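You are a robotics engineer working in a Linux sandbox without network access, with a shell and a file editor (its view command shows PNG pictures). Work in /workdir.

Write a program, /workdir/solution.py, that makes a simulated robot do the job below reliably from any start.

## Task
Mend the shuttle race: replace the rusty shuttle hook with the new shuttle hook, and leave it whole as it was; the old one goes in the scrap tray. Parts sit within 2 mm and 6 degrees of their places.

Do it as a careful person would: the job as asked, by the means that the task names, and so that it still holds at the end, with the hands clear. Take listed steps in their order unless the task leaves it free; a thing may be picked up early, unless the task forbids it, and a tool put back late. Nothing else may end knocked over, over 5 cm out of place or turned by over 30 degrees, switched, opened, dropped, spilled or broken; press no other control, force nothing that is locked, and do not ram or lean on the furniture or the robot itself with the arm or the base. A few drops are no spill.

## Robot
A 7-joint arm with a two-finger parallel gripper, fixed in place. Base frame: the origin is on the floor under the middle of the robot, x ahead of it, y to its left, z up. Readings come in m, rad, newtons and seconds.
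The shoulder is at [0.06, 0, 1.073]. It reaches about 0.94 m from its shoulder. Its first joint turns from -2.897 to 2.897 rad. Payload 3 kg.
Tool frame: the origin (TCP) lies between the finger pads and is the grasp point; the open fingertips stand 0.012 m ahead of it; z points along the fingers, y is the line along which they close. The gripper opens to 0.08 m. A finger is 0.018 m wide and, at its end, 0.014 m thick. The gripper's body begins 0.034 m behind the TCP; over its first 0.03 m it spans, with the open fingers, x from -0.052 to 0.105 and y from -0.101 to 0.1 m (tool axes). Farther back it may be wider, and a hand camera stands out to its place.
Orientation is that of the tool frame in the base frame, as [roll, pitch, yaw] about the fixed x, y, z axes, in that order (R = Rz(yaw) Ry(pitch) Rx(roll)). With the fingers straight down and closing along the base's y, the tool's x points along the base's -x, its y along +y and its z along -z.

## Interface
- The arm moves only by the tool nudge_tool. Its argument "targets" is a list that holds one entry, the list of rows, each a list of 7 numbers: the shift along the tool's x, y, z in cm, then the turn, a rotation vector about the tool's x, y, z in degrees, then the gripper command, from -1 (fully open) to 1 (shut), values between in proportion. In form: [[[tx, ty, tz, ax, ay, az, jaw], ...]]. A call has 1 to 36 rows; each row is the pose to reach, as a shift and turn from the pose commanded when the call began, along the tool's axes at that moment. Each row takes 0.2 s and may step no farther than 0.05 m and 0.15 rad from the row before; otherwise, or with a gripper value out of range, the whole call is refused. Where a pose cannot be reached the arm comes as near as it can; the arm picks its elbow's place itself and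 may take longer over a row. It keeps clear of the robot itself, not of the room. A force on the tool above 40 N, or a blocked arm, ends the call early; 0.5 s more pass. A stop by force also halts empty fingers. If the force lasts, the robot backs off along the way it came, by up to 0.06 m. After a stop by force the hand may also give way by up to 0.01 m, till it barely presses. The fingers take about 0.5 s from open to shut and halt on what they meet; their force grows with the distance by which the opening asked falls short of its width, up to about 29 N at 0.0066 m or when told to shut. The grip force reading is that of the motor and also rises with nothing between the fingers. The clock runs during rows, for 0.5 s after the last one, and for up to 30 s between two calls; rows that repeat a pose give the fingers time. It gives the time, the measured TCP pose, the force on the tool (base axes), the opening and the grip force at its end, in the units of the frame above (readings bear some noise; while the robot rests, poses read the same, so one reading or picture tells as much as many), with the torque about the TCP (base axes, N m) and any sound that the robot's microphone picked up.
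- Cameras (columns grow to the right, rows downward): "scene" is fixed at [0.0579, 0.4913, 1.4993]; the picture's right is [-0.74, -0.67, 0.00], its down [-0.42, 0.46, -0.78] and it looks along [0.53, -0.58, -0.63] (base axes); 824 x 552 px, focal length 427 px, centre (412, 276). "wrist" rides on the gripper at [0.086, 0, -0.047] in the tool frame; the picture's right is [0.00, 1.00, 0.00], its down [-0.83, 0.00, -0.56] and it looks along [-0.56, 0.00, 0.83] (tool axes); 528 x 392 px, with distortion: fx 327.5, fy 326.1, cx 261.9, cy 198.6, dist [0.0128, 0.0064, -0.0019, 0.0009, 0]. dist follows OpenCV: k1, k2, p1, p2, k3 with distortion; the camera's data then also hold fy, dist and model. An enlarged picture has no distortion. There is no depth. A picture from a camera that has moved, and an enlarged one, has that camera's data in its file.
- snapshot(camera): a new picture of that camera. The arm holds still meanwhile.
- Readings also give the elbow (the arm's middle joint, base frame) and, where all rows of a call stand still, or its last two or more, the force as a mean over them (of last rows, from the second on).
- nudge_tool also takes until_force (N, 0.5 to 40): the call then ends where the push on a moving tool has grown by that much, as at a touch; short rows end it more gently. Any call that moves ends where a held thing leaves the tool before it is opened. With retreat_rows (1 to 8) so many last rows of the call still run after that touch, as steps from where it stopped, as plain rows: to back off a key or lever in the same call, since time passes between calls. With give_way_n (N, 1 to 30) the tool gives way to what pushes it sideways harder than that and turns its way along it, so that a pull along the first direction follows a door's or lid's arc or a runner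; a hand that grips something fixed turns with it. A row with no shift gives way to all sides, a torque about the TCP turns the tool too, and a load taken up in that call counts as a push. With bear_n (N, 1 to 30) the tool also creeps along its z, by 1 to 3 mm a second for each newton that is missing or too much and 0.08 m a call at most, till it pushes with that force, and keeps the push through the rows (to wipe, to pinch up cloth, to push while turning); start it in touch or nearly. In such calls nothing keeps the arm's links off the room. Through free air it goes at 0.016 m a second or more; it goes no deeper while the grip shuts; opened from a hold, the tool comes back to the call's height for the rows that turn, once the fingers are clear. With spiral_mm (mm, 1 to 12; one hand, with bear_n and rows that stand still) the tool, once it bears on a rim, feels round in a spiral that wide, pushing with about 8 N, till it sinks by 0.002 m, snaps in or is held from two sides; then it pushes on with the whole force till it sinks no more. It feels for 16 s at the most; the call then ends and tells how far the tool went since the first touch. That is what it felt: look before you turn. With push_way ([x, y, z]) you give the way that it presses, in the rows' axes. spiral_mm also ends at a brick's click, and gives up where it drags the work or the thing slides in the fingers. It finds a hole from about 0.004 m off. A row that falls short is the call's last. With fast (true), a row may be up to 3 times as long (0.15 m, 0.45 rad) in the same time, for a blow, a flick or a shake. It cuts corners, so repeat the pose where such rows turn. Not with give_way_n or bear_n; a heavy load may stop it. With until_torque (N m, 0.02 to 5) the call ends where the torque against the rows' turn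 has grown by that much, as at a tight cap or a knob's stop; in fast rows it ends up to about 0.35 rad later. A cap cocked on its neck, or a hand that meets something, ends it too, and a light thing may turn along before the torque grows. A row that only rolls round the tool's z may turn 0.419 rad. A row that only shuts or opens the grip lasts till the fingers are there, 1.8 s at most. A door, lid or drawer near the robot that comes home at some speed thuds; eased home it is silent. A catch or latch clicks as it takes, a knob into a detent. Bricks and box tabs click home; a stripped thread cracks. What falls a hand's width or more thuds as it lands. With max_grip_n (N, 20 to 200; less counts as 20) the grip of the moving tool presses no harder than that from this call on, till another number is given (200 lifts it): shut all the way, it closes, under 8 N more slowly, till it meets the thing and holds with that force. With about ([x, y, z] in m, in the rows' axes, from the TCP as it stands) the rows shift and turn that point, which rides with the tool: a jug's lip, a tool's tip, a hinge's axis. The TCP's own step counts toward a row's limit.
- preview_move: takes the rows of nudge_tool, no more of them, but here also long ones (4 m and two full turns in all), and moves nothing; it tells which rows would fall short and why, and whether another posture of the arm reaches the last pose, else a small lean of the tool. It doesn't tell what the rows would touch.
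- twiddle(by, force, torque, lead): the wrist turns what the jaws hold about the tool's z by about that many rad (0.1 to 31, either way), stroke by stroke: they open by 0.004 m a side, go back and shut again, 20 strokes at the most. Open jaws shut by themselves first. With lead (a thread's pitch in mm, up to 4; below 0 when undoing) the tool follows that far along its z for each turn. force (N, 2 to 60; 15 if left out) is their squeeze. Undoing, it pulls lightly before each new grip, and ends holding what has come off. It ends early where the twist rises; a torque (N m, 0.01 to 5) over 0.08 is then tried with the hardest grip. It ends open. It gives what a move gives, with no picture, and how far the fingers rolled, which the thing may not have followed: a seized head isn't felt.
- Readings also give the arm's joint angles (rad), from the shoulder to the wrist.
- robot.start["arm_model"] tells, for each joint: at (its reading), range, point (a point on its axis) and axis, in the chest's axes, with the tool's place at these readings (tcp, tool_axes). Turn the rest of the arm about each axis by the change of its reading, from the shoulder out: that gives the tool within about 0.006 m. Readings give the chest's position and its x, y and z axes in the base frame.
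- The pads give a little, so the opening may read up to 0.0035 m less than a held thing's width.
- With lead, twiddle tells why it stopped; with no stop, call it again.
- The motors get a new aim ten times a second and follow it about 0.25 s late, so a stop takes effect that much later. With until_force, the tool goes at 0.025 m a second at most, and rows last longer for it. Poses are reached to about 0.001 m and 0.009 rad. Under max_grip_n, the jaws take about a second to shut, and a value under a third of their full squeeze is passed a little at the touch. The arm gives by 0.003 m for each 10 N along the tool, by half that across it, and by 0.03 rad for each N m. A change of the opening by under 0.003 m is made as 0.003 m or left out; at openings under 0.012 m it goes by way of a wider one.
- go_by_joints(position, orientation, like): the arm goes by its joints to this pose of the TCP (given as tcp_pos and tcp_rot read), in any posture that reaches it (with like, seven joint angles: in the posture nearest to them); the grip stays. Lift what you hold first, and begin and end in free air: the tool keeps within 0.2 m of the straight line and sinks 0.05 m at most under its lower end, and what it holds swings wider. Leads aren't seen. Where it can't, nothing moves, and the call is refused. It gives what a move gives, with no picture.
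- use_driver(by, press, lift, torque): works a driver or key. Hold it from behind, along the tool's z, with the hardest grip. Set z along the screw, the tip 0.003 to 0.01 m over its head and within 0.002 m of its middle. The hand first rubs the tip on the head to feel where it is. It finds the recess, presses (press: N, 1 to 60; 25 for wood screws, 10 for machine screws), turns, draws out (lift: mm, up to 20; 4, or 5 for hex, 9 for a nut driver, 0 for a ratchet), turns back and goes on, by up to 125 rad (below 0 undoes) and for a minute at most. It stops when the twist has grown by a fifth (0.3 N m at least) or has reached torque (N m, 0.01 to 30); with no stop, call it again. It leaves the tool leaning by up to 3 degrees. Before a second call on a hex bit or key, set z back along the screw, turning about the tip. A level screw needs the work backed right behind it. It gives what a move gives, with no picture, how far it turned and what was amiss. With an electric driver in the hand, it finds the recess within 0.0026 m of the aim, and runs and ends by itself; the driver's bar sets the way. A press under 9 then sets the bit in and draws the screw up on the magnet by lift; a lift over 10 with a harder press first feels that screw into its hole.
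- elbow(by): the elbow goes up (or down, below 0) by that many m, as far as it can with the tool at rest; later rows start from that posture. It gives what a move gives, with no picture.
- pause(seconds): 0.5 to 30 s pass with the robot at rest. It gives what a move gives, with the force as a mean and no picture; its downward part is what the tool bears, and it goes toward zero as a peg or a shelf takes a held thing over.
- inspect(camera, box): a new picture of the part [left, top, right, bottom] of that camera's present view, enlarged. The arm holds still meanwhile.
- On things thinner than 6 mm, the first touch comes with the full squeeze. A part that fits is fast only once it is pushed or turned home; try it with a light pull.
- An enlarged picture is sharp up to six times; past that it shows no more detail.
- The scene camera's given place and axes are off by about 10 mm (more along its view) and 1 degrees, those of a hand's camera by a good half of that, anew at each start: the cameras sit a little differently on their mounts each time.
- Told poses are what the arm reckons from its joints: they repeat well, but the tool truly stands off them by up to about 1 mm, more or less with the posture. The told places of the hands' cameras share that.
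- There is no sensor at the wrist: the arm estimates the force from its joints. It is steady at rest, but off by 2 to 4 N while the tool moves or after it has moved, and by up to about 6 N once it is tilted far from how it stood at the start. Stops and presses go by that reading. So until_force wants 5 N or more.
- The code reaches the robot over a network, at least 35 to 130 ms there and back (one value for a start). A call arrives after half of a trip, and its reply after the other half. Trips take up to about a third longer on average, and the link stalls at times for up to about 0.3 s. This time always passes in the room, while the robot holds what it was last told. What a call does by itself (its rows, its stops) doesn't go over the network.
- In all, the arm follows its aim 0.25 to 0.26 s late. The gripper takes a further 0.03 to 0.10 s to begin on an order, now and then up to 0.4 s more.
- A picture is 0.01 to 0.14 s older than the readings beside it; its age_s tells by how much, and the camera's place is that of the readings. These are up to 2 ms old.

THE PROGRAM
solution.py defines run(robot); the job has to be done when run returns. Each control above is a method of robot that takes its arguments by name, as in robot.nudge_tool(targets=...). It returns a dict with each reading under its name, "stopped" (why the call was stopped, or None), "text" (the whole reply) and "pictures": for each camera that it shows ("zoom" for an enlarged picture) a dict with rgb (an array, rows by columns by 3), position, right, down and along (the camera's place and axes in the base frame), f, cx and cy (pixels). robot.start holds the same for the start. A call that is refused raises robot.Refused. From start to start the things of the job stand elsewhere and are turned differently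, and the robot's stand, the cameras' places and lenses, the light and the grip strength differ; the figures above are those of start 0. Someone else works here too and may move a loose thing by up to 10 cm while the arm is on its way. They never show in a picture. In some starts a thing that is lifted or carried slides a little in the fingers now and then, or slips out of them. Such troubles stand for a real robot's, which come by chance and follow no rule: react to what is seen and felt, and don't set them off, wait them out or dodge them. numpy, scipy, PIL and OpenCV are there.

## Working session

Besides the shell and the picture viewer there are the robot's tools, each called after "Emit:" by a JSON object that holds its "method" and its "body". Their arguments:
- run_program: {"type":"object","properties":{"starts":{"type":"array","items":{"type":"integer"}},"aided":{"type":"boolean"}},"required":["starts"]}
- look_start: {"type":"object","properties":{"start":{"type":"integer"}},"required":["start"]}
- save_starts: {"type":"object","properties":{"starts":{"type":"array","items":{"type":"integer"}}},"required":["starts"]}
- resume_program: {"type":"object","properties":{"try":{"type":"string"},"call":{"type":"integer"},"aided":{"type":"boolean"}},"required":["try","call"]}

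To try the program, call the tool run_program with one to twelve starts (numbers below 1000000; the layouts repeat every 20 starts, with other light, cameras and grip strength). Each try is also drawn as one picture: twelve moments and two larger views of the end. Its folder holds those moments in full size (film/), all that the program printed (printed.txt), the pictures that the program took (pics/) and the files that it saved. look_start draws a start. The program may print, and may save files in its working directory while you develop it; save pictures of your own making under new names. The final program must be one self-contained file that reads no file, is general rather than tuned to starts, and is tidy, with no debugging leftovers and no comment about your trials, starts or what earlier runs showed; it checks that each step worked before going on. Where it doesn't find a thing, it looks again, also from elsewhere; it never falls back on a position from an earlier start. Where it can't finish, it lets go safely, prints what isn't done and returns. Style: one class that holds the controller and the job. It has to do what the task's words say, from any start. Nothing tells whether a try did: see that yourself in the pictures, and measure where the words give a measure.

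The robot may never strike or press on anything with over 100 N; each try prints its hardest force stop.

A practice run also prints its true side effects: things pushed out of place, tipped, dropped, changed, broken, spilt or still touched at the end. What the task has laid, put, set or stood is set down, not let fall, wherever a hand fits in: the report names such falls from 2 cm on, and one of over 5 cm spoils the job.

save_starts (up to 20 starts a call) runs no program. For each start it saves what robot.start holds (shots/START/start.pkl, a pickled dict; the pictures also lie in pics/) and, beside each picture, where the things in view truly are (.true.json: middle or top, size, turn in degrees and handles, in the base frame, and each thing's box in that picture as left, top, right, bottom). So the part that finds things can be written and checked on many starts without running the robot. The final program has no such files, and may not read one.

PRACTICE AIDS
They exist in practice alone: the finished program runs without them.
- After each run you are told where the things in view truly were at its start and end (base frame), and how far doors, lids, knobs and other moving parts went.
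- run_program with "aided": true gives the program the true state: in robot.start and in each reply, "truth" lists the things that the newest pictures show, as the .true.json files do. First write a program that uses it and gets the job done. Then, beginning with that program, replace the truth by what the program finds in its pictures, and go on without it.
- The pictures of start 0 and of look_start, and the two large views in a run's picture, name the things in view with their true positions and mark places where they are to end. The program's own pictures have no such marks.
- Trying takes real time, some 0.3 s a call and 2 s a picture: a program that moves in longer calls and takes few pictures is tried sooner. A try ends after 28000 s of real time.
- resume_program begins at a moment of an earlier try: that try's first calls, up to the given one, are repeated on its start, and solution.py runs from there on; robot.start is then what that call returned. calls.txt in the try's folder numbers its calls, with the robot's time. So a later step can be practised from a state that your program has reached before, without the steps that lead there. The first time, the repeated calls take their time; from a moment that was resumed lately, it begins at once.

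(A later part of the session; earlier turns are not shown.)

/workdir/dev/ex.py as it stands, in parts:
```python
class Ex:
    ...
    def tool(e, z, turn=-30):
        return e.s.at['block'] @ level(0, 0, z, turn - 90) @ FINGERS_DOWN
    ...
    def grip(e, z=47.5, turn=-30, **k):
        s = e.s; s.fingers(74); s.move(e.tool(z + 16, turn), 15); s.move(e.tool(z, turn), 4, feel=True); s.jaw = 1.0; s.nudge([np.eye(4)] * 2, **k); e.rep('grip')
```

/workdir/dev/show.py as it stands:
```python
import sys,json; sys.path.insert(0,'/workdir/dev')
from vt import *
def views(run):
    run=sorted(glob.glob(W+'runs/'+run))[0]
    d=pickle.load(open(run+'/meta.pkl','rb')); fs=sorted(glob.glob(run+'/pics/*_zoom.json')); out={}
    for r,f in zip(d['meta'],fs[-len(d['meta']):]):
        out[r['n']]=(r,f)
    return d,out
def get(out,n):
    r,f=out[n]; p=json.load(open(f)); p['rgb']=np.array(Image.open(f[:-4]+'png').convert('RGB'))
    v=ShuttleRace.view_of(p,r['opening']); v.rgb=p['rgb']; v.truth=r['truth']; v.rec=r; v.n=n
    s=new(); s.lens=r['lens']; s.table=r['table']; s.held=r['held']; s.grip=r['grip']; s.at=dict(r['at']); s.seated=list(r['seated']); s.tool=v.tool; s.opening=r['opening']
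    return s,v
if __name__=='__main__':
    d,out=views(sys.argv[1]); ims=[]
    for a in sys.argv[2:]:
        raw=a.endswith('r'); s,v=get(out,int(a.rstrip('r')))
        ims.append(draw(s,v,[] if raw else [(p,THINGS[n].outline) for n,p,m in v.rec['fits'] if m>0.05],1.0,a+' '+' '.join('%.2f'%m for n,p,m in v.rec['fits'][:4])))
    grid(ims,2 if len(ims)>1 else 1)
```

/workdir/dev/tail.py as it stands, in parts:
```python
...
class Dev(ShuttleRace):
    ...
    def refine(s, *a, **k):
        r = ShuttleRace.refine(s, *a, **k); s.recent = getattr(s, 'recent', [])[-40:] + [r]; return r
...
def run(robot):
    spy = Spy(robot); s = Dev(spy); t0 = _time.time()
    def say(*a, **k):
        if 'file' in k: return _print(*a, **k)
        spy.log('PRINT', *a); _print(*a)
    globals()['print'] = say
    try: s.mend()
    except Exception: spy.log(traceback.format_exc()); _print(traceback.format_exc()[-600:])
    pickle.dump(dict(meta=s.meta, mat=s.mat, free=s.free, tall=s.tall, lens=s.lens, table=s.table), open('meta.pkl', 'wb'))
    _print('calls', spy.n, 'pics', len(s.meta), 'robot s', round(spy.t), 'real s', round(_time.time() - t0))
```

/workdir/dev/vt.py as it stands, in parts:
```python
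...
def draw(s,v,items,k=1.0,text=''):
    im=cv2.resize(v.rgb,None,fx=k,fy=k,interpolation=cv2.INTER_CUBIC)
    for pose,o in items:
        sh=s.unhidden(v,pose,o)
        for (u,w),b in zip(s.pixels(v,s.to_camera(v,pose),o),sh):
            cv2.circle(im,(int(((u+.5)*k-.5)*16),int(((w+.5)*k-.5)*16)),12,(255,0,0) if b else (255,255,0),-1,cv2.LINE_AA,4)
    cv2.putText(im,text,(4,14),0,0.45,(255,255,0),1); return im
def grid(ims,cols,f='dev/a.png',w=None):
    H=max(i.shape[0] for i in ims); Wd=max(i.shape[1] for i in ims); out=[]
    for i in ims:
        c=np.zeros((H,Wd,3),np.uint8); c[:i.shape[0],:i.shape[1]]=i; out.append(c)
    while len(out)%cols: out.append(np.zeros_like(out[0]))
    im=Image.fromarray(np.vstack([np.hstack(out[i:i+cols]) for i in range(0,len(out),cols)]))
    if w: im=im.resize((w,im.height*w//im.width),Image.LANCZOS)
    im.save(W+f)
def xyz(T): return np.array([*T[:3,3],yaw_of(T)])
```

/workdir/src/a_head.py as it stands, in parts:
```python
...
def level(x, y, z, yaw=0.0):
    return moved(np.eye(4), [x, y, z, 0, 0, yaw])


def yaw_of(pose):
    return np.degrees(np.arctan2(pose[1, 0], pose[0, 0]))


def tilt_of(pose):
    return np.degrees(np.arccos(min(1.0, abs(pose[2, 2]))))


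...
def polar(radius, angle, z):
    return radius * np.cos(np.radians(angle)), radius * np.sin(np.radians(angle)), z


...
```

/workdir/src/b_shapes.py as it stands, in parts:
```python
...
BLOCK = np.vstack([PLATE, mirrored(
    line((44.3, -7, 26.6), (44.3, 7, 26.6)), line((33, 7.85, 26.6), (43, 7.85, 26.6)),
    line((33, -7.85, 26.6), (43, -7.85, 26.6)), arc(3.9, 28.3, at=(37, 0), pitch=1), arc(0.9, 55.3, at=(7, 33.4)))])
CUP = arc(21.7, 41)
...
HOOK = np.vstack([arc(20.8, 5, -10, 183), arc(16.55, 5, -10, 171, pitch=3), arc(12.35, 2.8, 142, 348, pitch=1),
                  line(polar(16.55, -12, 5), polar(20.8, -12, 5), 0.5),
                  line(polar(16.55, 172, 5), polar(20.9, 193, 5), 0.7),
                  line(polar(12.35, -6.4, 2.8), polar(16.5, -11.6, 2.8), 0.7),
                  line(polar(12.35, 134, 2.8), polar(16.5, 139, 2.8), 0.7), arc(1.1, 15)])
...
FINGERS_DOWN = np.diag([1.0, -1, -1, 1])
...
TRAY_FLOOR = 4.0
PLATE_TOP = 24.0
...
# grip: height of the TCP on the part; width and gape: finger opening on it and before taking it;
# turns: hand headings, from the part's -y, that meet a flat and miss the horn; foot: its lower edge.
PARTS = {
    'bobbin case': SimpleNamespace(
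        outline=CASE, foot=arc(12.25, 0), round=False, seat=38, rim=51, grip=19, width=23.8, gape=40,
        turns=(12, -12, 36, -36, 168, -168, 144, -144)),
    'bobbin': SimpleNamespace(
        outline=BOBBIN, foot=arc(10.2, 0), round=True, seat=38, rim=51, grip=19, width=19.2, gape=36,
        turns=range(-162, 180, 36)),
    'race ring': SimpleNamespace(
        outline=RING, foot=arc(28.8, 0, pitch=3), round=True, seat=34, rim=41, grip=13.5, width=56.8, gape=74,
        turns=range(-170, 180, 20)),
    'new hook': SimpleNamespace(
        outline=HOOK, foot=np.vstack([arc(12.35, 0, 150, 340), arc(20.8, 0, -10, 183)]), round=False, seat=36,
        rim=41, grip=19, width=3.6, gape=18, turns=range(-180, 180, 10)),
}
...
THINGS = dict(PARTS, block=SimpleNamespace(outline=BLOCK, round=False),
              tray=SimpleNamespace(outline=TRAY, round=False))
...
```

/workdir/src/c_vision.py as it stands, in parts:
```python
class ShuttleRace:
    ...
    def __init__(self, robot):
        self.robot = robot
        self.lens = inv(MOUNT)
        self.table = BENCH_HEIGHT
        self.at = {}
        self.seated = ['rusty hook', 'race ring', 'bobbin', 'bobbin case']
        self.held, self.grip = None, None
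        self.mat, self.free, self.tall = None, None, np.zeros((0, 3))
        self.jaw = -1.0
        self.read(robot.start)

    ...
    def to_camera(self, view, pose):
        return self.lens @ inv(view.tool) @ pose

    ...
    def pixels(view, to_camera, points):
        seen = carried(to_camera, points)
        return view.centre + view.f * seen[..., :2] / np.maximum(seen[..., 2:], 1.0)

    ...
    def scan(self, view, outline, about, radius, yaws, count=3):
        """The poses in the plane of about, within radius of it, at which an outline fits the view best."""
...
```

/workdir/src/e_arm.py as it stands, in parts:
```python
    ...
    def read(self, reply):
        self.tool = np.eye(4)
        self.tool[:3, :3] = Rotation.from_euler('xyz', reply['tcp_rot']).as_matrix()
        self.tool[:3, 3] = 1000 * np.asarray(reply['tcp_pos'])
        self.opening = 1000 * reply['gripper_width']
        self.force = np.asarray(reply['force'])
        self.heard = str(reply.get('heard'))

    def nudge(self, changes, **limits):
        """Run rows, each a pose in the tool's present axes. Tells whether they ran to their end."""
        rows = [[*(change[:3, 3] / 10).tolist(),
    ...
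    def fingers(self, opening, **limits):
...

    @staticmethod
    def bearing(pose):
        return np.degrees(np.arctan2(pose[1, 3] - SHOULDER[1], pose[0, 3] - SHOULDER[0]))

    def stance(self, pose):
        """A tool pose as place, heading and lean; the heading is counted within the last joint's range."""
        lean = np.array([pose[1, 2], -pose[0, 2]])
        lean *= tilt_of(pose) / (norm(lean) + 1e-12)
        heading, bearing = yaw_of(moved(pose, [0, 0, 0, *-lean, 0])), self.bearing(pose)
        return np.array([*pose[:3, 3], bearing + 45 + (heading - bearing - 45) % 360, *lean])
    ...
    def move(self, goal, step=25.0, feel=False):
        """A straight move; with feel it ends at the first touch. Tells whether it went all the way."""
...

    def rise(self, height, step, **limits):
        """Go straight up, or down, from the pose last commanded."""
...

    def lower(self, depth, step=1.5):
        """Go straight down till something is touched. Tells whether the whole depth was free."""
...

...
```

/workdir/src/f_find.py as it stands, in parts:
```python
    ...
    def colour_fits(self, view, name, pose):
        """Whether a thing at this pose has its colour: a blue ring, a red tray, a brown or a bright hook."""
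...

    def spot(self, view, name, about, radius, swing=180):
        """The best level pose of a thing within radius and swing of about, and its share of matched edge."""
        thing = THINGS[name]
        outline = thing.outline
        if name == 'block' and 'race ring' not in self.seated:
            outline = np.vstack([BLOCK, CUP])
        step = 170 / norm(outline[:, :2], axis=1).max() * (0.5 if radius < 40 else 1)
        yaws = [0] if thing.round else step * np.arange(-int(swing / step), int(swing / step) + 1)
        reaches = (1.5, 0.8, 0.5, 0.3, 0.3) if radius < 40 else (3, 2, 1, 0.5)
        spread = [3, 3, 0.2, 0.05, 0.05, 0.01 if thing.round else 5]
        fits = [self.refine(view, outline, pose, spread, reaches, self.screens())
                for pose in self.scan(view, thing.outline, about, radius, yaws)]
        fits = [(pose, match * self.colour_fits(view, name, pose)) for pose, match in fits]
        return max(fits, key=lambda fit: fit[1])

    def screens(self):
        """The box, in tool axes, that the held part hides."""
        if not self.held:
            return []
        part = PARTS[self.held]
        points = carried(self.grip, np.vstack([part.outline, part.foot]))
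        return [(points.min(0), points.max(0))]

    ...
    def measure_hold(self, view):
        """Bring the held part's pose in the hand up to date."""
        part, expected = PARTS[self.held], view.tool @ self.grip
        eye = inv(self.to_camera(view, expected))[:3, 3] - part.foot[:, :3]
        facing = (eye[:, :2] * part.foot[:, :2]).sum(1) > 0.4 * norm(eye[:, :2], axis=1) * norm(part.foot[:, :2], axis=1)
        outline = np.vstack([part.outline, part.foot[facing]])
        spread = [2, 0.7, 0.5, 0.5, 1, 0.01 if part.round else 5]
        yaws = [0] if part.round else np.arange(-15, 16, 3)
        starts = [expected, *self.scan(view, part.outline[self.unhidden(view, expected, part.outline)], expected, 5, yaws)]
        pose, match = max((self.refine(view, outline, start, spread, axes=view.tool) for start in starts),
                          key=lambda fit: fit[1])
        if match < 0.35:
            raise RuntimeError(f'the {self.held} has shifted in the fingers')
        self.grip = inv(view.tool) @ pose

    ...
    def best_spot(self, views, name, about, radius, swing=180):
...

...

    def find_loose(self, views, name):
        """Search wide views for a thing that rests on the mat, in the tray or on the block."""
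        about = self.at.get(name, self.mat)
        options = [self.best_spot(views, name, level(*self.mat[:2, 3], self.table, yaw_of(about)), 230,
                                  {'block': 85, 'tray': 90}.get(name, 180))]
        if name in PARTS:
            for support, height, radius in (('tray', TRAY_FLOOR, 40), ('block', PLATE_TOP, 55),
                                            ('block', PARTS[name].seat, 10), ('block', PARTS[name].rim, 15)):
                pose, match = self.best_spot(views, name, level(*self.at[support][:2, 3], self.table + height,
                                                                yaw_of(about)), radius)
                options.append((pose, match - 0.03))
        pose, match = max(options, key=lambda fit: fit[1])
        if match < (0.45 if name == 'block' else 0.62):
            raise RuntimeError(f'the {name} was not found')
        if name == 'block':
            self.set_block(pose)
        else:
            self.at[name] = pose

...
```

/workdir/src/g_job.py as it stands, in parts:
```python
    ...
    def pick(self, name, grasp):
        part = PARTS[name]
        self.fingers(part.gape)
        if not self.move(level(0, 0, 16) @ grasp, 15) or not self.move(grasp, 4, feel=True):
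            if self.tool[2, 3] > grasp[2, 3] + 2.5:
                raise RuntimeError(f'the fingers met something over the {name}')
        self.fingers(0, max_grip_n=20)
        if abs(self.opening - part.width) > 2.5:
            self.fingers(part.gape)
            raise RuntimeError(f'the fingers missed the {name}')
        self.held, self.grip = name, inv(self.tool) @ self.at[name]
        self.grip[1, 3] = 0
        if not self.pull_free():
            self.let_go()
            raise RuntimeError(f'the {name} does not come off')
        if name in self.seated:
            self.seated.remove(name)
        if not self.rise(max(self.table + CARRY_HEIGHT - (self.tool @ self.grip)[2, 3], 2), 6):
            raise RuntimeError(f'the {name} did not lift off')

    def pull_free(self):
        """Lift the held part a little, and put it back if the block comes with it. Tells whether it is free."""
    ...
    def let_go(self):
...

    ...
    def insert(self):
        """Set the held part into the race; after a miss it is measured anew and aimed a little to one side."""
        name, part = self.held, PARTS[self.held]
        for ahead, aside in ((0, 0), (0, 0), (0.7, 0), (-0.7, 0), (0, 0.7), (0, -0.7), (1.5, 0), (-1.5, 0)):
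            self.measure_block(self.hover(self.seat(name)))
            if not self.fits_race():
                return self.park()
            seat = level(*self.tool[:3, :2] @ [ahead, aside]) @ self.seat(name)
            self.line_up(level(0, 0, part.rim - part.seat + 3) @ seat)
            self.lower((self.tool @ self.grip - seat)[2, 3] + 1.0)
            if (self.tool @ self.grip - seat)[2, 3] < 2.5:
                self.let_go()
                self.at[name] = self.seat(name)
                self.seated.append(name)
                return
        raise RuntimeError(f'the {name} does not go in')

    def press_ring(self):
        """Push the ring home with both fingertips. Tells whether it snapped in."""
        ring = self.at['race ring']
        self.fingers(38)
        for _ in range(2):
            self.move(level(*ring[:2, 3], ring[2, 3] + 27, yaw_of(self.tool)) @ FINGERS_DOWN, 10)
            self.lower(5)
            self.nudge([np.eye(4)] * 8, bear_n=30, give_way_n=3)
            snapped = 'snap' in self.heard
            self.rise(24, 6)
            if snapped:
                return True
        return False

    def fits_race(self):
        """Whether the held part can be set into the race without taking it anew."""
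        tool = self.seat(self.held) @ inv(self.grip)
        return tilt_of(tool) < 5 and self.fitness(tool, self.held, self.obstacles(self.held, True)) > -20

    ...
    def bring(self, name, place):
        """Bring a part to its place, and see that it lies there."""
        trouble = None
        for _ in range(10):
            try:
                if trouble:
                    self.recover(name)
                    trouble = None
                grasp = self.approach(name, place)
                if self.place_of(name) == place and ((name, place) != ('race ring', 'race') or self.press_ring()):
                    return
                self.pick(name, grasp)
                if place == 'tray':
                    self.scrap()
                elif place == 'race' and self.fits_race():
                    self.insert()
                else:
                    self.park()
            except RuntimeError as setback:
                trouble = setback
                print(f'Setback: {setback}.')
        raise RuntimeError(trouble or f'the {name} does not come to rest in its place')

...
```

View /workdir/dev/a.png

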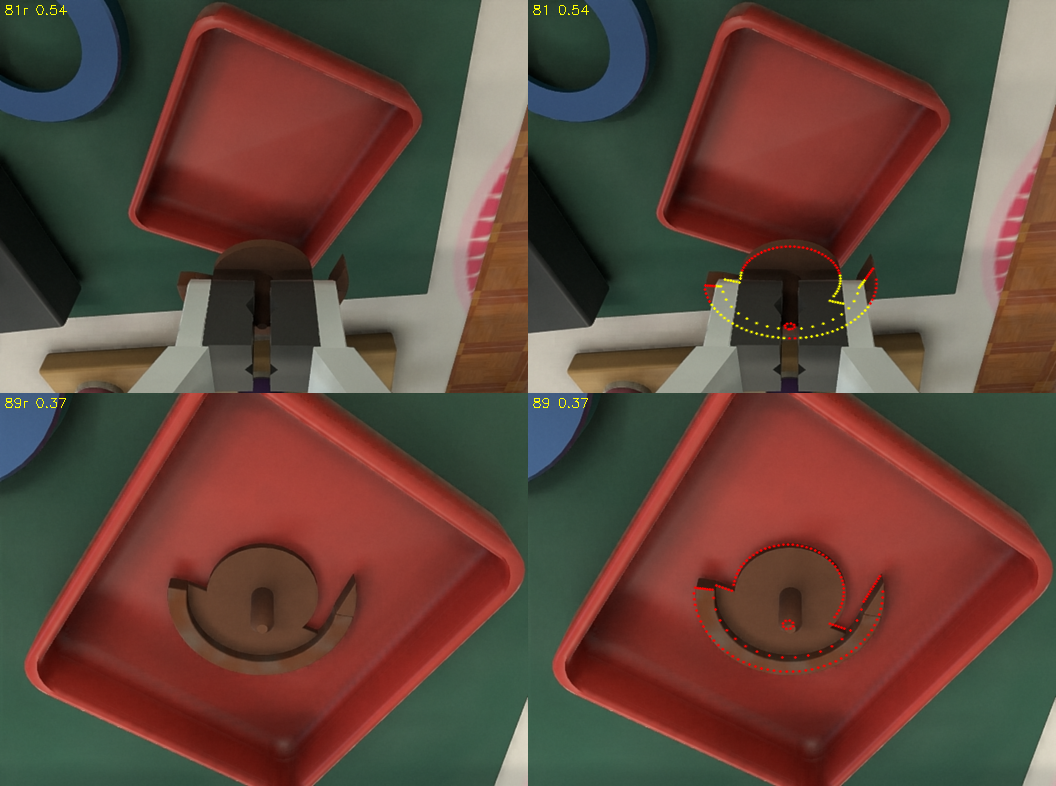

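```bash
cd /workdir; python3 - <<'EOF'
def sub(f, a, b):
    s = open(f).read(); assert s.count(a) == 1, (f, a, s.count(a)); open(f, 'w').write(s.replace(a, b))
F='src/f_find.py'
sub(F, """        outline = thing.outline
        if name == 'block' and 'race ring' not in self.seated:
            outline = np.vstack([BLOCK, CUP])
""", """        outline = thing.outline
        if name == 'block' and 'race ring' not in self.seated:
            outline = np.vstack([BLOCK, CUP])
        elif name in PARTS and about[2, 3] < self.table + PLATE_TOP + 2:
            outline = self.with_foot(view, name, about)
""")
sub(F, """        part, expected = PARTS[self.held], view.tool @ self.grip
        eye = inv(self.to_camera(view, expected))[:3, 3] - part.foot[:, :3]
        facing = (eye[:, :2] * part.foot[:, :2]).sum(1) > 0.4 * norm(eye[:, :2], axis=1) * norm(part.foot[:, :2], axis=1)
        outline = np.vstack([part.outline, part.foot[facing]])
""", """        part, expected = PARTS[self.held], view.tool @ self.grip
        outline = self.with_foot(view, self.held, expected)
""")
sub(F, """    def spot(self""", """    def with_foot(self, view, name, pose):
        \"\"\"A part's outline together with the stretch of its lower edge that faces the camera.\"\"\"
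        foot = PARTS[name].foot
        eye = (inv(self.to_camera(view, pose))[:3, 3] - foot[:, :3])[:, :2]
        facing = (eye * foot[:, :2]).sum(1) > 0.4 * norm(eye, axis=1) * norm(foot[:, :2], axis=1)
        return np.vstack([PARTS[name].outline, foot[facing]])

    def spot(self""")
sub(F, """        elif name in PARTS and about[2, 3] < self.table + PLATE_TOP + 2:
            outline = self.with_foot(view, name, about)
""", """        loose = name in PARTS and about[2, 3] < self.table + PLATE_TOP + 2
""")
sub(F, """        fits = [self.refine(view, outline, pose, spread, reaches, self.screens())
""", """        fits = [self.refine(view, self.with_foot(view, name, pose) if loose else outline, pose, spread, reaches,
                            self.screens())
""")
EOF
cat > dev/t5.py <<'EOF'
from show import *
d,out=views('028*')
for n,(r,f) in out.items():
    s,v=get(out,n)
    for name,p,m in r['fits']:
        if name in PARTS and len(r['fits'])<3 and not s.held:
            about=s.at[name].copy()
            if name=='rusty hook' and n>85: about[2,3]=s.table+4
            q,m2=s.spot(v,name,about,20)
            t=r['truth'].get({'rusty hook':'rusty shuttle hook','bobbin':'green bobbin'}.get(name,name))
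            print(n,name,xyz(p),'%.2f'%m,'->',xyz(q),'%.2f'%m2)
EOF
cd dev; python3 t5.py
```

```text
21 bobbin case [117.1  700.93 814.81  92.72] 0.71 -> [116.98 700.95 814.65  92.76] 0.71
36 bobbin case [208.21 752.68 776.47  92.17] 0.82 -> [208.2  752.68 776.47  92.18] 0.75
38 bobbin [117.38 700.75 814.94  93.41] 0.94 -> [117.42 700.74 815.    93.41] 0.94
54 bobbin [223.54 534.69 776.77  93.41] 0.93 -> [223.51 534.7  776.75  93.41] 0.87
56 race ring [117.14 700.88 810.79  93.4 ] 0.84 -> [117.14 700.88 810.79  93.41] 0.84
71 race ring [199.7  614.37 776.56  18.45] 0.89 -> [199.7  614.39 776.54  18.45] 0.85
73 rusty hook [117.88 700.94 813.43  93.58] 0.72 -> [117.62 700.96 813.13  93.29] 0.68
89 rusty hook [149.78 548.33 780.64  97.9 ] 0.37 -> [149.65 548.32 780.65  97.72] 0.36
101 rusty hook [148.38 549.25 776.69  93.71] 0.47 -> [148.72 547.48 780.75  93.41] 0.65
114 rusty hook [150.04 548.01 776.75  94.61] 0.42 -> [148.22 547.54 780.62  95.16] 0.69
125 rusty hook [148.42 548.78 776.7   93.8 ] 0.45 -> [148.79 547.03 780.74  93.73] 0.63
138 rusty hook [148.48 549.12 776.69  93.62] 0.45 -> [148.82 547.35 780.76  93.74] 0.65
151 rusty hook [150.18 547.87 776.75  94.72] 0.42 -> [148.38 547.45 780.64  95.21] 0.70
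162 rusty hook [150.31 547.72 776.75  94.72] 0.42 -> [148.36 547.32 780.68  95.21] 0.69
173 rusty hook [149.99 547.64 776.76  94.56] 0.42 -> [148.21 547.21 780.64  95.21] 0.69
184 rusty hook [150.3  547.9  776.72  94.75] 0.41 -> [148.35 547.57 780.68  95.18] 0.69
```

```bash
cd /workdir/dev; cat > t6.py <<'EOF'
from show import *
d,out=views('028*')
s,v=get(out,89); name='rusty hook'
about=s.at[name].copy()
for p in s.scan(v,HOOK,about,20,np.arange(-180,180,4),6)+[level(148.5,547.4,780.7,95),level(149.5,547.4,780.7,95)]:
    q,m=s.refine(v,s.with_foot(v,name,p),p,[3,3,.2,.05,.05,5]); print(xyz(p),xyz(q),round(m,2))
    q,m=s.refine(v,s.with_foot(v,name,p),p,[3,3,2,3,3,5]); print('     ',xyz(q),round(tilt_of(q),1),round(m,2))
print(v.truth['rusty shuttle hook'])
EOF
python3 t6.py; grep -E "^ *(8[0-9]|90) " ../runs/028_start11/log.txt | grep nudge
```

```text
[152.75 547.47 780.66  97.6 ] [152.27 547.37 780.58  97.9 ] 0.26
      [150.7  547.   778.03  97.37] 1.3 0.35
[149.9  548.1  780.66  97.6 ] [148.96 547.87 780.86  95.09] 0.68
      [149.81 548.   781.16  98.74] 4.1 0.6
[152.08 545.43 780.66  97.6 ] [152.25 545.71 780.64  98.21] 0.26
      [150.63 545.96 779.04  96.96] 2.7 0.31
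[154.72 548.   780.66  89.6 ] [155.08 547.57 780.64  90.08] 0.2
      [155.15 547.8  780.93  89.94] 1.3 0.19
[153.02 549.49 780.66  81.6 ] [152.66 549.5  780.65  81.19] 0.19
      [152.23 549.57 780.11  80.95] 0.4 0.19
[154.45 545.98 780.66 101.6 ] [154.42 545.58 780.64 104.79] 0.19
      [153.65 545.77 779.86 103.62] 1.5 0.21
[148.5 547.4 780.7  95. ] [148.9  547.86 780.86  94.88] 0.68
      [149.55 547.89 781.66  95.19] 0.1 0.71
[149.5 547.4 780.7  95. ] [148.9  547.86 780.86  94.88] 0.68
      [149.57 547.89 781.7   95.2 ] 0.1 0.71
{'name': 'rusty shuttle hook', 'centre': [0.146, 0.547, 0.788], 'size': [0.042, 0.033, 0.014], 'yaw': 95.0, 'tilt': 0, 'foot_top_z': [0.781, 0.795]}
 80 107.8    nudge 8 [ 48.6  148.95   1.21  -0.     0.03   0.     1.  ]  -> [149.3 547.1 856.1] F [-1.4, 1.1, -1.1] w 3.8  
 83 109.3    nudge 3 [ 0.38  0.36 35.07  0.02 -0.02 -0.98  1.  ]  -> [149.  546.4 821.3] F [-1.6, 0.6, 0.8] w 3.8  
 84 110.8    nudge 5 [-0.01 -0.24 17.89 -0.27 -0.48  0.03  1.  ] feel -> [150.  546.9 803.2] F [-1.8, 0.2, 0.5] w 3.8  
 85 112.4    nudge 3 [0.03 0.   4.29 0.   0.   0.   1.  ] feel -> [149.9 547.1 800.2] F [-1.3, 0.0, 1.1] w 3.8 stopped in row 3: the force on the tool changed by as much as was asked; the commanded pose now lies on the row's line, as far along as the tool got 
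 86 113.6    nudge 2 [0.   0.   0.   0.   0.   0.   0.55]  -> [149.9 547.  800.1] F [-1.2, 0.1, 0.6] w 17.8  
 87 115.6    nudge 7 [ -0.43  -0.04 -61.56  -0.     0.    -0.     0.55]  -> [150.1 546.6 862.1] F [-2.5, -0.4, -1.8] w 17.8  
 88 116.7    nudge 2 [-0.21 -0.68  0.44 -0.07  0.4  -8.99  0.55]  -> [150.  547.3 861.1] F [-1.8, -0.3, -0.8] w 17.8  
 90 118.6    nudge 5 [ -0.11   0.34 -45.     0.     0.     0.     0.55]  -> [149.7 547.  906.2] F [-1.3, -0.1, -1.9] w 17.8  
```

```bash
cd /workdir; cat > dev/ed.py <<'EOF'
def sub(f, a, b):
    f = '/workdir/' + {'A': 'src/a_head.py', 'B': 'src/b_shapes.py', 'C': 'src/c_vision.py', 'D': 'src/d_map.py', 'E': 'src/e_arm.py', 'F': 'src/f_find.py', 'G': 'src/g_job.py', 'T': 'dev/tail.py'}[f]
    s = open(f).read(); assert s.count(a) == 1, (f, a, s.count(a)); open(f, 'w').write(s.replace(a, b))
def between(f, a, b, new):
    f = '/workdir/' + {'A': 'src/a_head.py', 'B': 'src/b_shapes.py', 'C': 'src/c_vision.py', 'D': 'src/d_map.py', 'E': 'src/e_arm.py', 'F': 'src/f_find.py', 'G': 'src/g_job.py', 'T': 'dev/tail.py'}[f]
    s = open(f).read(); assert s.count(a) == 1, (f, a, s.count(a)); i = s.index(a); j = s.index(b, i + 1) if b else len(s); open(f, 'w').write(s[:i] + new + s[j:])
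EOF
cd dev; python3 - <<'EOF'
from ed import *
sub('C', """    @staticmethod
    def pad_outline""", """    @staticmethod
    def best_fit(fit, starts):
        \"\"\"The best result of fit(start), over the starts and over small steps from the best of them.\"\"\"
        best = max(map(fit, starts), key=lambda result: result[1])
        nearby = [fit(best[0] @ level(*polar(0.9, angle, 0))) for angle in range(0, 360, 90)]
        return max([best, *nearby], key=lambda result: result[1])

    @staticmethod
    def pad_outline""")
between('F', "        fits = [self.refine(view, self.with_foot", "    def screens", """
        def fit(start):
            pose, match = self.refine(view, self.with_foot(view, name, start) if loose else outline, start,
                                      spread, reaches, self.screens())
            return pose, match * self.colour_fits(view, name, pose)

        return self.best_fit(fit, self.scan(view, thing.outline, about, radius, yaws))

""")
between('F', "        pose, match = max((self.refine(view, outline, start, spread, axes", "        if match < 0.35", """        pose, match = self.best_fit(lambda start: self.refine(view, outline, start, spread, axes=view.tool), starts)
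""")
between('F', "        if name in PARTS:\n            for support", "        pose, match = max(options", """        if name in PARTS:
            if self.over_support(options[0][0]):
                options = []
            for support, height, radius in (('tray', TRAY_FLOOR, 40), ('block', PLATE_TOP, 55),
                                            ('block', PARTS[name].seat, 10), ('block', PARTS[name].rim, 15)):
                options.append(self.best_spot(
                    views, name, level(*self.at[support][:2, 3], self.table + height, yaw_of(about)), radius))
""")
sub('F', "    def find_loose(", """    def over_support(self, pose):
        return any((abs((inv(self.at[name]) @ pose)[:2, 3]) < THINGS[name].outline[:, :2].max(0)).all()
                   for name in ('tray', 'block'))

    def find_loose(""")
sub('E', "        self.heard = str(reply.get('heard'))\n", """        heard = str(reply.get('heard'))
        if 'snap' in heard or 'pop' in heard:
            self.snapped = heard.rfind('snap') > heard.rfind('pop')
""")
sub('C', "        self.jaw = -1.0\n", "        self.jaw, self.snapped = -1.0, False\n")
sub('G', "        self.grip[1, 3] = 0\n", "        self.grip[1, 3] = 0\n        self.snapped = False\n")
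between('G', "    def press_ring", "    def fits_race", '''    def press_home(self, name):
        """Push a snap fit home with both fingertips. Tells whether the part now holds as it should."""
        if not PARTS[name].press:
            return True
        opening, top = PARTS[name].press
        for _ in range(2):
            if not self.snapped:
                self.fingers(opening)
                self.move(level(*self.at[name][:3, 3] + [0, 0, top + 17], yaw_of(self.tool)) @ FINGERS_DOWN, 10)
                self.lower(5)
                self.nudge([np.eye(4)] * 8, bear_n=30, give_way_n=3)
                self.rise(30, 6)
        return self.snapped

''')
sub('G', "((name, place) != ('race ring', 'race') or self.press_ring())", "(place != 'race' or self.press_home(name))")
sub('G', """                self.seated.append(name)
                return
""", """                self.seated.append(name)
                return
            if not self.pull_free():
                self.let_go()
                break
""")
sub('B', "turns=(12, -12,", "press=(8, 15.9), turns=(12, -12,")
sub('B', "turns=range(-162", "press=None, turns=range(-162")
sub('B', "turns=range(-170", "press=(38, 10), turns=range(-170")
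sub('B', "turns=range(-180", "press=None, turns=range(-180")
sub('B', "foot: its lower edge.", "foot: its lower edge;\n# press: for a snap fit, the finger opening and the height on the part at which it is pushed home.")
EOF
cd ..; dev/mk.sh tail; sed -i 's/    pickle.dump(dict(meta=s.meta/    pickle.dump(dict(meta=s.meta/' dev/tail.py; ls runs/028_start11/*.pkl
```

```text
1110 solution.py
runs/028_start11/meta.pkl
runs/028_start11/state36.pkl
runs/028_start11/state54.pkl
runs/028_start11/state71.pkl
```

Emit:
{"method": "run_program", "body": {"starts": [11], "aided": true}}

```text
start 11: the program ran to its end; ended at 312 s after 258 calls; force stops 0; side effects: none; picture: runs/029_start11/film.png
truly, at the start (base frame, m): race block middle [0.118, 0.701, 0.804], turned 93.0 degrees; new shuttle hook middle [0.253, 0.655, 0.784], turned -87.0 degrees; race ring middle [0.118, 0.701, 0.816], turned 93.0 degrees; bobbin case middle [0.106, 0.7, 0.823], turned 93.0 degrees; rusty shuttle hook middle [0.114, 0.7, 0.82], turned 93.0 degrees; race scrap top [0.151, 0.547, 0.781], turned -30.0 degrees; scrap tray middle [0.151, 0.547, 0.787], turned -30.0 degrees; thread spool middle [-0.006, 0.566, 0.809], turned -88.0 degrees; thread spool middle [-0.054, 0.518, 0.809], turned -9.0 degrees; thread spool middle [-0.006, 0.614, 0.809], turned -136.0 degrees; thread spool middle [-0.054, 0.566, 0.809], turned -171.0 degrees; spool rack middle [-0.03, 0.59, 0.798], turned -90.0 degrees
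truly, at the end (base frame, m): race block middle [0.118, 0.701, 0.804], turned 93.0 degrees; new shuttle hook middle [0.115, 0.7, 0.82], turned 94.0 degrees; race ring middle [0.118, 0.701, 0.816], turned 93.0 degrees; bobbin case middle [0.106, 0.7, 0.823], turned 92.0 degrees; rusty shuttle hook middle [0.145, 0.547, 0.788], turned 94.0 degrees; race scrap top [0.151, 0.547, 0.781], turned -30.0 degrees; scrap tray middle [0.151, 0.547, 0.787], turned -30.0 degrees; thread spool middle [-0.006, 0.566, 0.809], turned -88.0 degrees; thread spool middle [-0.006, 0.614, 0.809], turned -136.0 degrees; thread spool middle [-0.006, 0.662, 0.809], turned 18.0 degrees; thread spool middle [-0.054, 0.518, 0.809], turned -9.0 degrees; thread spool middle [-0.054, 0.566, 0.809], turned -171.0 degrees; thread spool middle [-0.054, 0.614, 0.809], turned -127.0 degrees; spool rack middle [-0.03, 0.59, 0.798], turned -90.0 degrees; thread spool middle [-0.054, 0.662, 0.809], turned 135.0 degrees; tailor's chalk middle [-0.019, 0.78, 0.778], turned -70.0 degrees
The new hook is in, the race is whole again and the rusty hook lies in the scrap tray.
calls 258 pics 67 robot s 312 real s 368
```

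```bash
cd /workdir; sed -n '/BRING new hook/,$p' runs/029_start11/log.txt | grep -vE "look \[|nudge.*w [0-9.]* *$" | sed 's/stopped in row.*got//' | cut -c1-190
```

```text
 94 123.5 BRING new hook race
 97 131.0  spot 97 new hook 20 [245.9 655.8 777.3 y-87.0 t0.0] m 0.68  TRUE [248.8 654.8 777.0 y-87.0 t0]
 97 131.0 PICK new hook [245.9 655.8 796.3 y-177.0 t0.0] turn -0 room 15.0 reach 42.8
105 148.1  hold 105 new hook grip [-0.58 -0.05 19.23] change [-0.89 -0.05 -0.  ] [-0.05  0.08  0.54] m 0.71 [116.0 702.1 839.2 y92.7 t0.2] TRUE [116.2 701.2 839.0 y93.0 t0]
105 148.1  spot 105 block 20 [117.8 701.1 777.7 y93.1 t0.1] m 0.79 rel [-0.0 -0.3 -0.1 y-0.1 t0.0] TRUE [118.0 701.0 777.0 y93.0 t0]
115 154.9  lower new hook True rel [-0.3 -0.4 -0.4 y-0.1 t0.1]
119 158.4  spot 119 block 20 [117.4 701.2 777.9 y93.1 t0.1] m 0.79 rel [0.1 0.4 0.2 y-0.0 t0.0] TRUE [118.0 701.0 777.0 y93.0 t0]
119 158.4  spot 119 new hook 20 [117.6 701.1 813.9 y93.3 t0.1] m 0.85 rel [-0.1 -0.2 36.1 y0.2 t0.0] TRUE [118.2 700.3 813.0 y94.0 t0]
119 158.4 BRING race ring race
121 161.1  spot 121 race ring 20 [232.5 518.3 777.3 y108.0 t0.0] m 0.83  TRUE [233.0 518.0 777.0 y108.0 t0]
121 161.1 PICK race ring [232.5 518.3 790.8 y-12.0 t0.0] turn -30 room 15.0 reach 107.5
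129 174.4  hold 129 race ring grip [ 0.91 -0.1  13.98] change [ 0.38 -0.1   0.16] [-0.01  0.06  0.  ] m 0.74 [116.5 700.7 839.9 y93.3 t0.3] TRUE [117.0 700.0 840.0 y93.0 t0]
129 174.4  spot 129 block 20 [117.4 700.8 777.2 y93.0 t0.0] m 0.79 rel [-0.4 0.0 -0.6 y-0.1 t0.1] TRUE [118.0 701.0 777.0 y93.0 t0]
139 181.5  lower race ring True rel [0.2 -0.3 1.1 y0.3 t0.0]
143 185.2  spot 143 block 20 [117.4 700.7 777.4 y93.1 t0.0] m 0.70 rel [-0.1 -0.0 0.1 y0.1 t0.0] TRUE [118.0 701.0 777.0 y93.0 t0]
143 185.2  spot 143 race ring 20 [117.4 701.0 812.3 y93.1 t0.1] m 0.83 rel [0.3 0.0 34.9 y-0.0 t0.1] TRUE [118.0 701.0 812.0 y93.0 t0]
147 191.6    nudge 8 [0.   0.   0.   0.   0.   0.   0.05]  -> [117.1 701.5 832.7] F [0.3, -2.9, 29.7] w 37.7  snap
148 193.4 BRING bobbin race
151 198.8  spot 151 bobbin 20 [95.6 598.1 777.6 y62.9 t0.0] m 0.84  TRUE [96.0 598.0 777.0 y63.0 t0]
151 198.8 PICK bobbin [95.6 598.1 796.6 y-45.1 t0.0] turn -18 room 9.0 reach 155.7
159 213.1  hold 159 bobbin grip [-0.81 -0.1  19.32] change [-0.14 -0.1   0.57] [ 0.02 -0.69 -0.  ] m 0.84 [117.3 700.8 839.3 y93.1 t0.9] TRUE [119.0 700.0 840.0 y93.0 t0]
159 213.1  spot 159 block 20 [117.5 701.1 777.3 y93.1 t0.0] m 0.77 rel [0.4 -0.1 -0.0 y-0.0 t0.0] TRUE [118.0 701.0 777.0 y93.0 t0]
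169 220.8  lower bobbin True rel [-0.0 -0.4 -0.7 y-0.1 t0.2]
173 224.3  spot 173 block 20 [117.3 700.9 777.4 y93.1 t0.0] m 0.80 rel [-0.2 0.2 0.1 y0.0 t0.0] TRUE [118.0 701.0 777.0 y93.0 t0]
173 224.3  spot 173 bobbin 20 [118.9 701.0 815.5 y93.1 t0.0] m 0.93 rel [0.1 -1.6 38.1 y-0.0 t0.0] TRUE [120.0 701.0 815.0 y93.0 t0]
173 224.3 PICK bobbin [118.9 701.0 834.5 y-14.9 t0.0] turn -18 room 15.0 reach 103.3
180 232.2  hold 180 bobbin grip [ 0.11 -0.02 19.99] change [ 0.11 -0.02  0.5 ] [ 0.12 -0.62  0.  ] m 0.82 [117.6 700.3 838.8 y93.2 t0.8] TRUE [118.0 700.0 838.0 y93.0 t0]
180 232.2  spot 180 block 20 [117.6 700.8 777.7 y93.1 t0.0] m 0.79 rel [-0.0 -0.3 0.2 y-0.0 t0.0] TRUE [118.0 701.0 777.0 y93.0 t0]
189 239.2  lower bobbin True rel [0.1 -0.7 -0.9 y0.0 t0.3]
193 242.7  spot 193 block 20 [117.4 701.0 777.4 y93.1 t0.0] m 0.81 rel [0.1 0.1 -0.3 y0.0 t0.0] TRUE [118.0 701.0 777.0 y93.0 t0]
193 242.7  spot 193 bobbin 20 [118.6 701.2 815.5 y93.1 t0.0] m 0.93 rel [0.2 -1.2 38.1 y-0.0 t0.0] TRUE [119.0 701.0 815.0 y93.0 t0]
193 242.7 BRING bobbin case race
195 248.0  spot 195 bobbin case 20 [209.0 757.9 776.8 y92.6 t0.0] m 0.75  TRUE [209.3 757.6 777.0 y93.0 t0]
195 248.0 PICK bobbin case [209.0 757.9 795.8 y-9.4 t0.0] turn -12 room 12.8 reach 31.8
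205 261.9  hold 205 bobbin case grip [-1.59 -0.15 19.61] change [-1.23 -0.15  0.54] [-0.57 -0.65 -0.06] m 0.73 [116.5 701.0 839.8 y93.2 t1.0] TRUE [118.3 700.6 840.0 y93.0 t0]
205 261.9  spot 205 block 20 [117.5 700.9 777.7 y93.1 t0.0] m 0.81 rel [-0.1 -0.1 0.3 y-0.0 t0.0] TRUE [118.0 701.0 777.0 y93.0 t0]
208 265.5    nudge 12 [-0.16  0.06 16.55  0.    0.    0.    1.  ] feel -> [120.5 701.1 845.1] F [-0.5, -1.6, 0.6] w 23.7  
208 265.5  lower bobbin case False rel [0.3 -0.5 9.8 y0.1 t0.1]
211 268.1  hold 211 bobbin case grip [-1.66 -0.07 19.56] change [-0.07  0.08 -0.05] [-0.29 -0.41 -1.41] m 0.72 [118.9 701.6 840.2 y94.6 t0.8] TRUE [121.3 700.6 841.0 y93.0 t1]
211 268.1  spot 211 block 20 [117.6 701.2 777.5 y93.1 t0.0] m 0.82 rel [0.3 -0.1 -0.2 y-0.0 t0.0] TRUE [118.0 701.0 777.0 y93.0 t0]
221 274.8    nudge 11 [-0.48  0.2  16.08  0.    0.    0.    1.  ] feel -> [119.1 700.9 844.8] F [-1.1, -1.1, 0.6] w 23.7  
221 274.8  lower bobbin case False rel [0.1 0.7 9.7 y0.0 t0.5]
224 277.3  hold 224 bobbin case grip [-1.71 -0.07 19.57] change [-0.05 -0.01  0.01] [ 0.03 -0.13  0.01] m 0.73 [119.1 702.4 839.8 y93.0 t0.2] TRUE [121.3 701.4 840.0 y92.0 t1]
224 277.3  spot 224 block 20 [117.3 701.1 777.5 y93.1 t0.0] m 0.80 rel [-0.1 0.2 0.0 y0.0 t0.0] TRUE [118.0 701.0 777.0 y93.0 t0]
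234 284.2    nudge 12 [-0.47  0.06 16.83  0.    0.    0.    1.  ] feel -> [119.5 701.  844.9] F [-2.3, -0.5, -0.2] w 23.7  
234 284.2  lower bobbin case False rel [-0.0 0.1 9.8 y-0.1 t0.5]
237 286.8  hold 237 bobbin case grip [-1.87 -0.14 19.73] change [-0.16 -0.06  0.16] [0.13 0.1  1.22] m 0.73 [118.0 702.4 839.3 y91.8 t0.2] TRUE [120.3 701.4 839.0 y92.0 t1]
237 286.8  spot 237 block 20 [117.3 701.2 777.6 y93.1 t0.0] m 0.81 rel [0.1 0.0 0.0 y0.0 t0.0] TRUE [118.0 701.0 777.0 y93.0 t0]
247 294.4    nudge 12 [-0.37  0.15 16.88  0.    0.    0.    1.  ] feel -> [118.2 700.3 836.3] F [-4.0, -0.2, 0.8] w 23.7  
247 294.4  lower bobbin case False rel [-0.5 1.7 1.0 y-0.3 t0.2]
251 298.0  spot 251 block 20 [117.3 700.9 777.5 y93.1 t0.0] m 0.83 rel [-0.3 0.1 -0.1 y-0.0 t0.0] TRUE [118.0 701.0 777.0 y93.0 t0]
251 298.0  spot 251 bobbin case 20 [117.0 701.0 816.0 y91.2 t0.0] m 0.73 rel [0.1 0.3 38.4 y-1.9 t0.0] TRUE [118.3 700.4 816.0 y92.0 t0]
255 305.1    nudge 8 [0.  0.  0.  0.  0.  0.  0.8]  -> [116.8 702.1 842.4] F [-1.5, -3.4, 30.2] w 7.8  snap
256 306.8 PRINT The new hook is in, the race is whole again and the rusty hook lies in the scrap tray.
```

View /workdir/runs/029_start11/film.png

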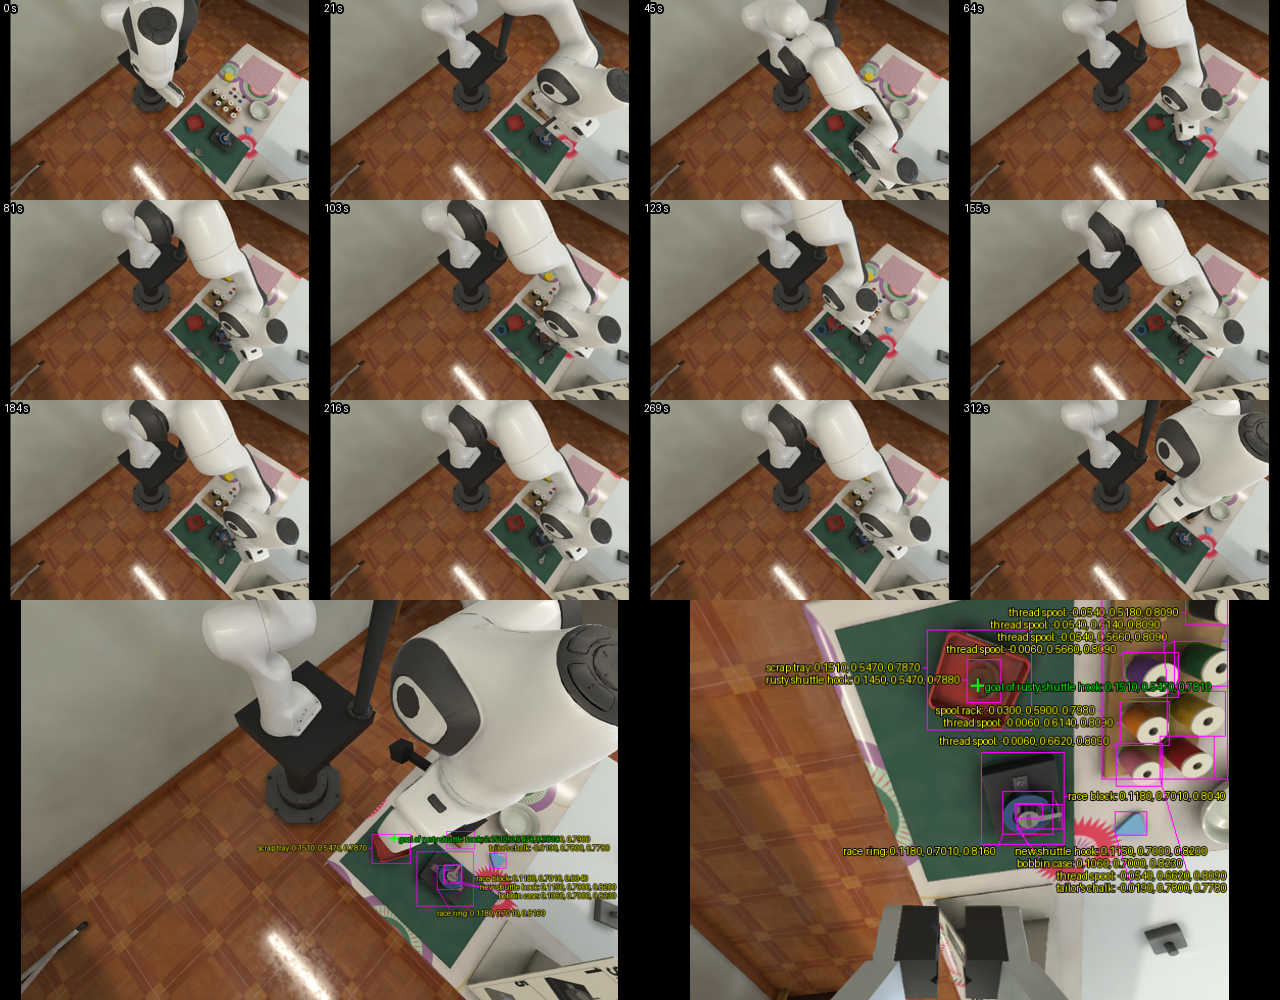

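```bash
cd /workdir/dev; cat > t7.py <<'EOF'
from show import *
d,out=views('029*'); ims=[]
for n in (159,205):
    s,v=get(out,n); name=s.held
    for pose in (v.tool@s.grip, v.rec['fits'][0][1]):
        o=s.with_foot(v,name,pose); im=draw(s,v,[(pose,o)],3.0)
        c=(s.pixels(v,s.to_camera(v,pose),np.array([[0,0,8.0]]))[0]*3).astype(int)
        x0=np.clip(c[0]-330,0,im.shape[1]-660); y0=np.clip(c[1]-330,0,im.shape[0]-520)
        ims.append(im[y0:y0+520,x0:x0+660])
grid(ims,2)
EOF
python3 t7.py && echo ok
```

```text
ok
```

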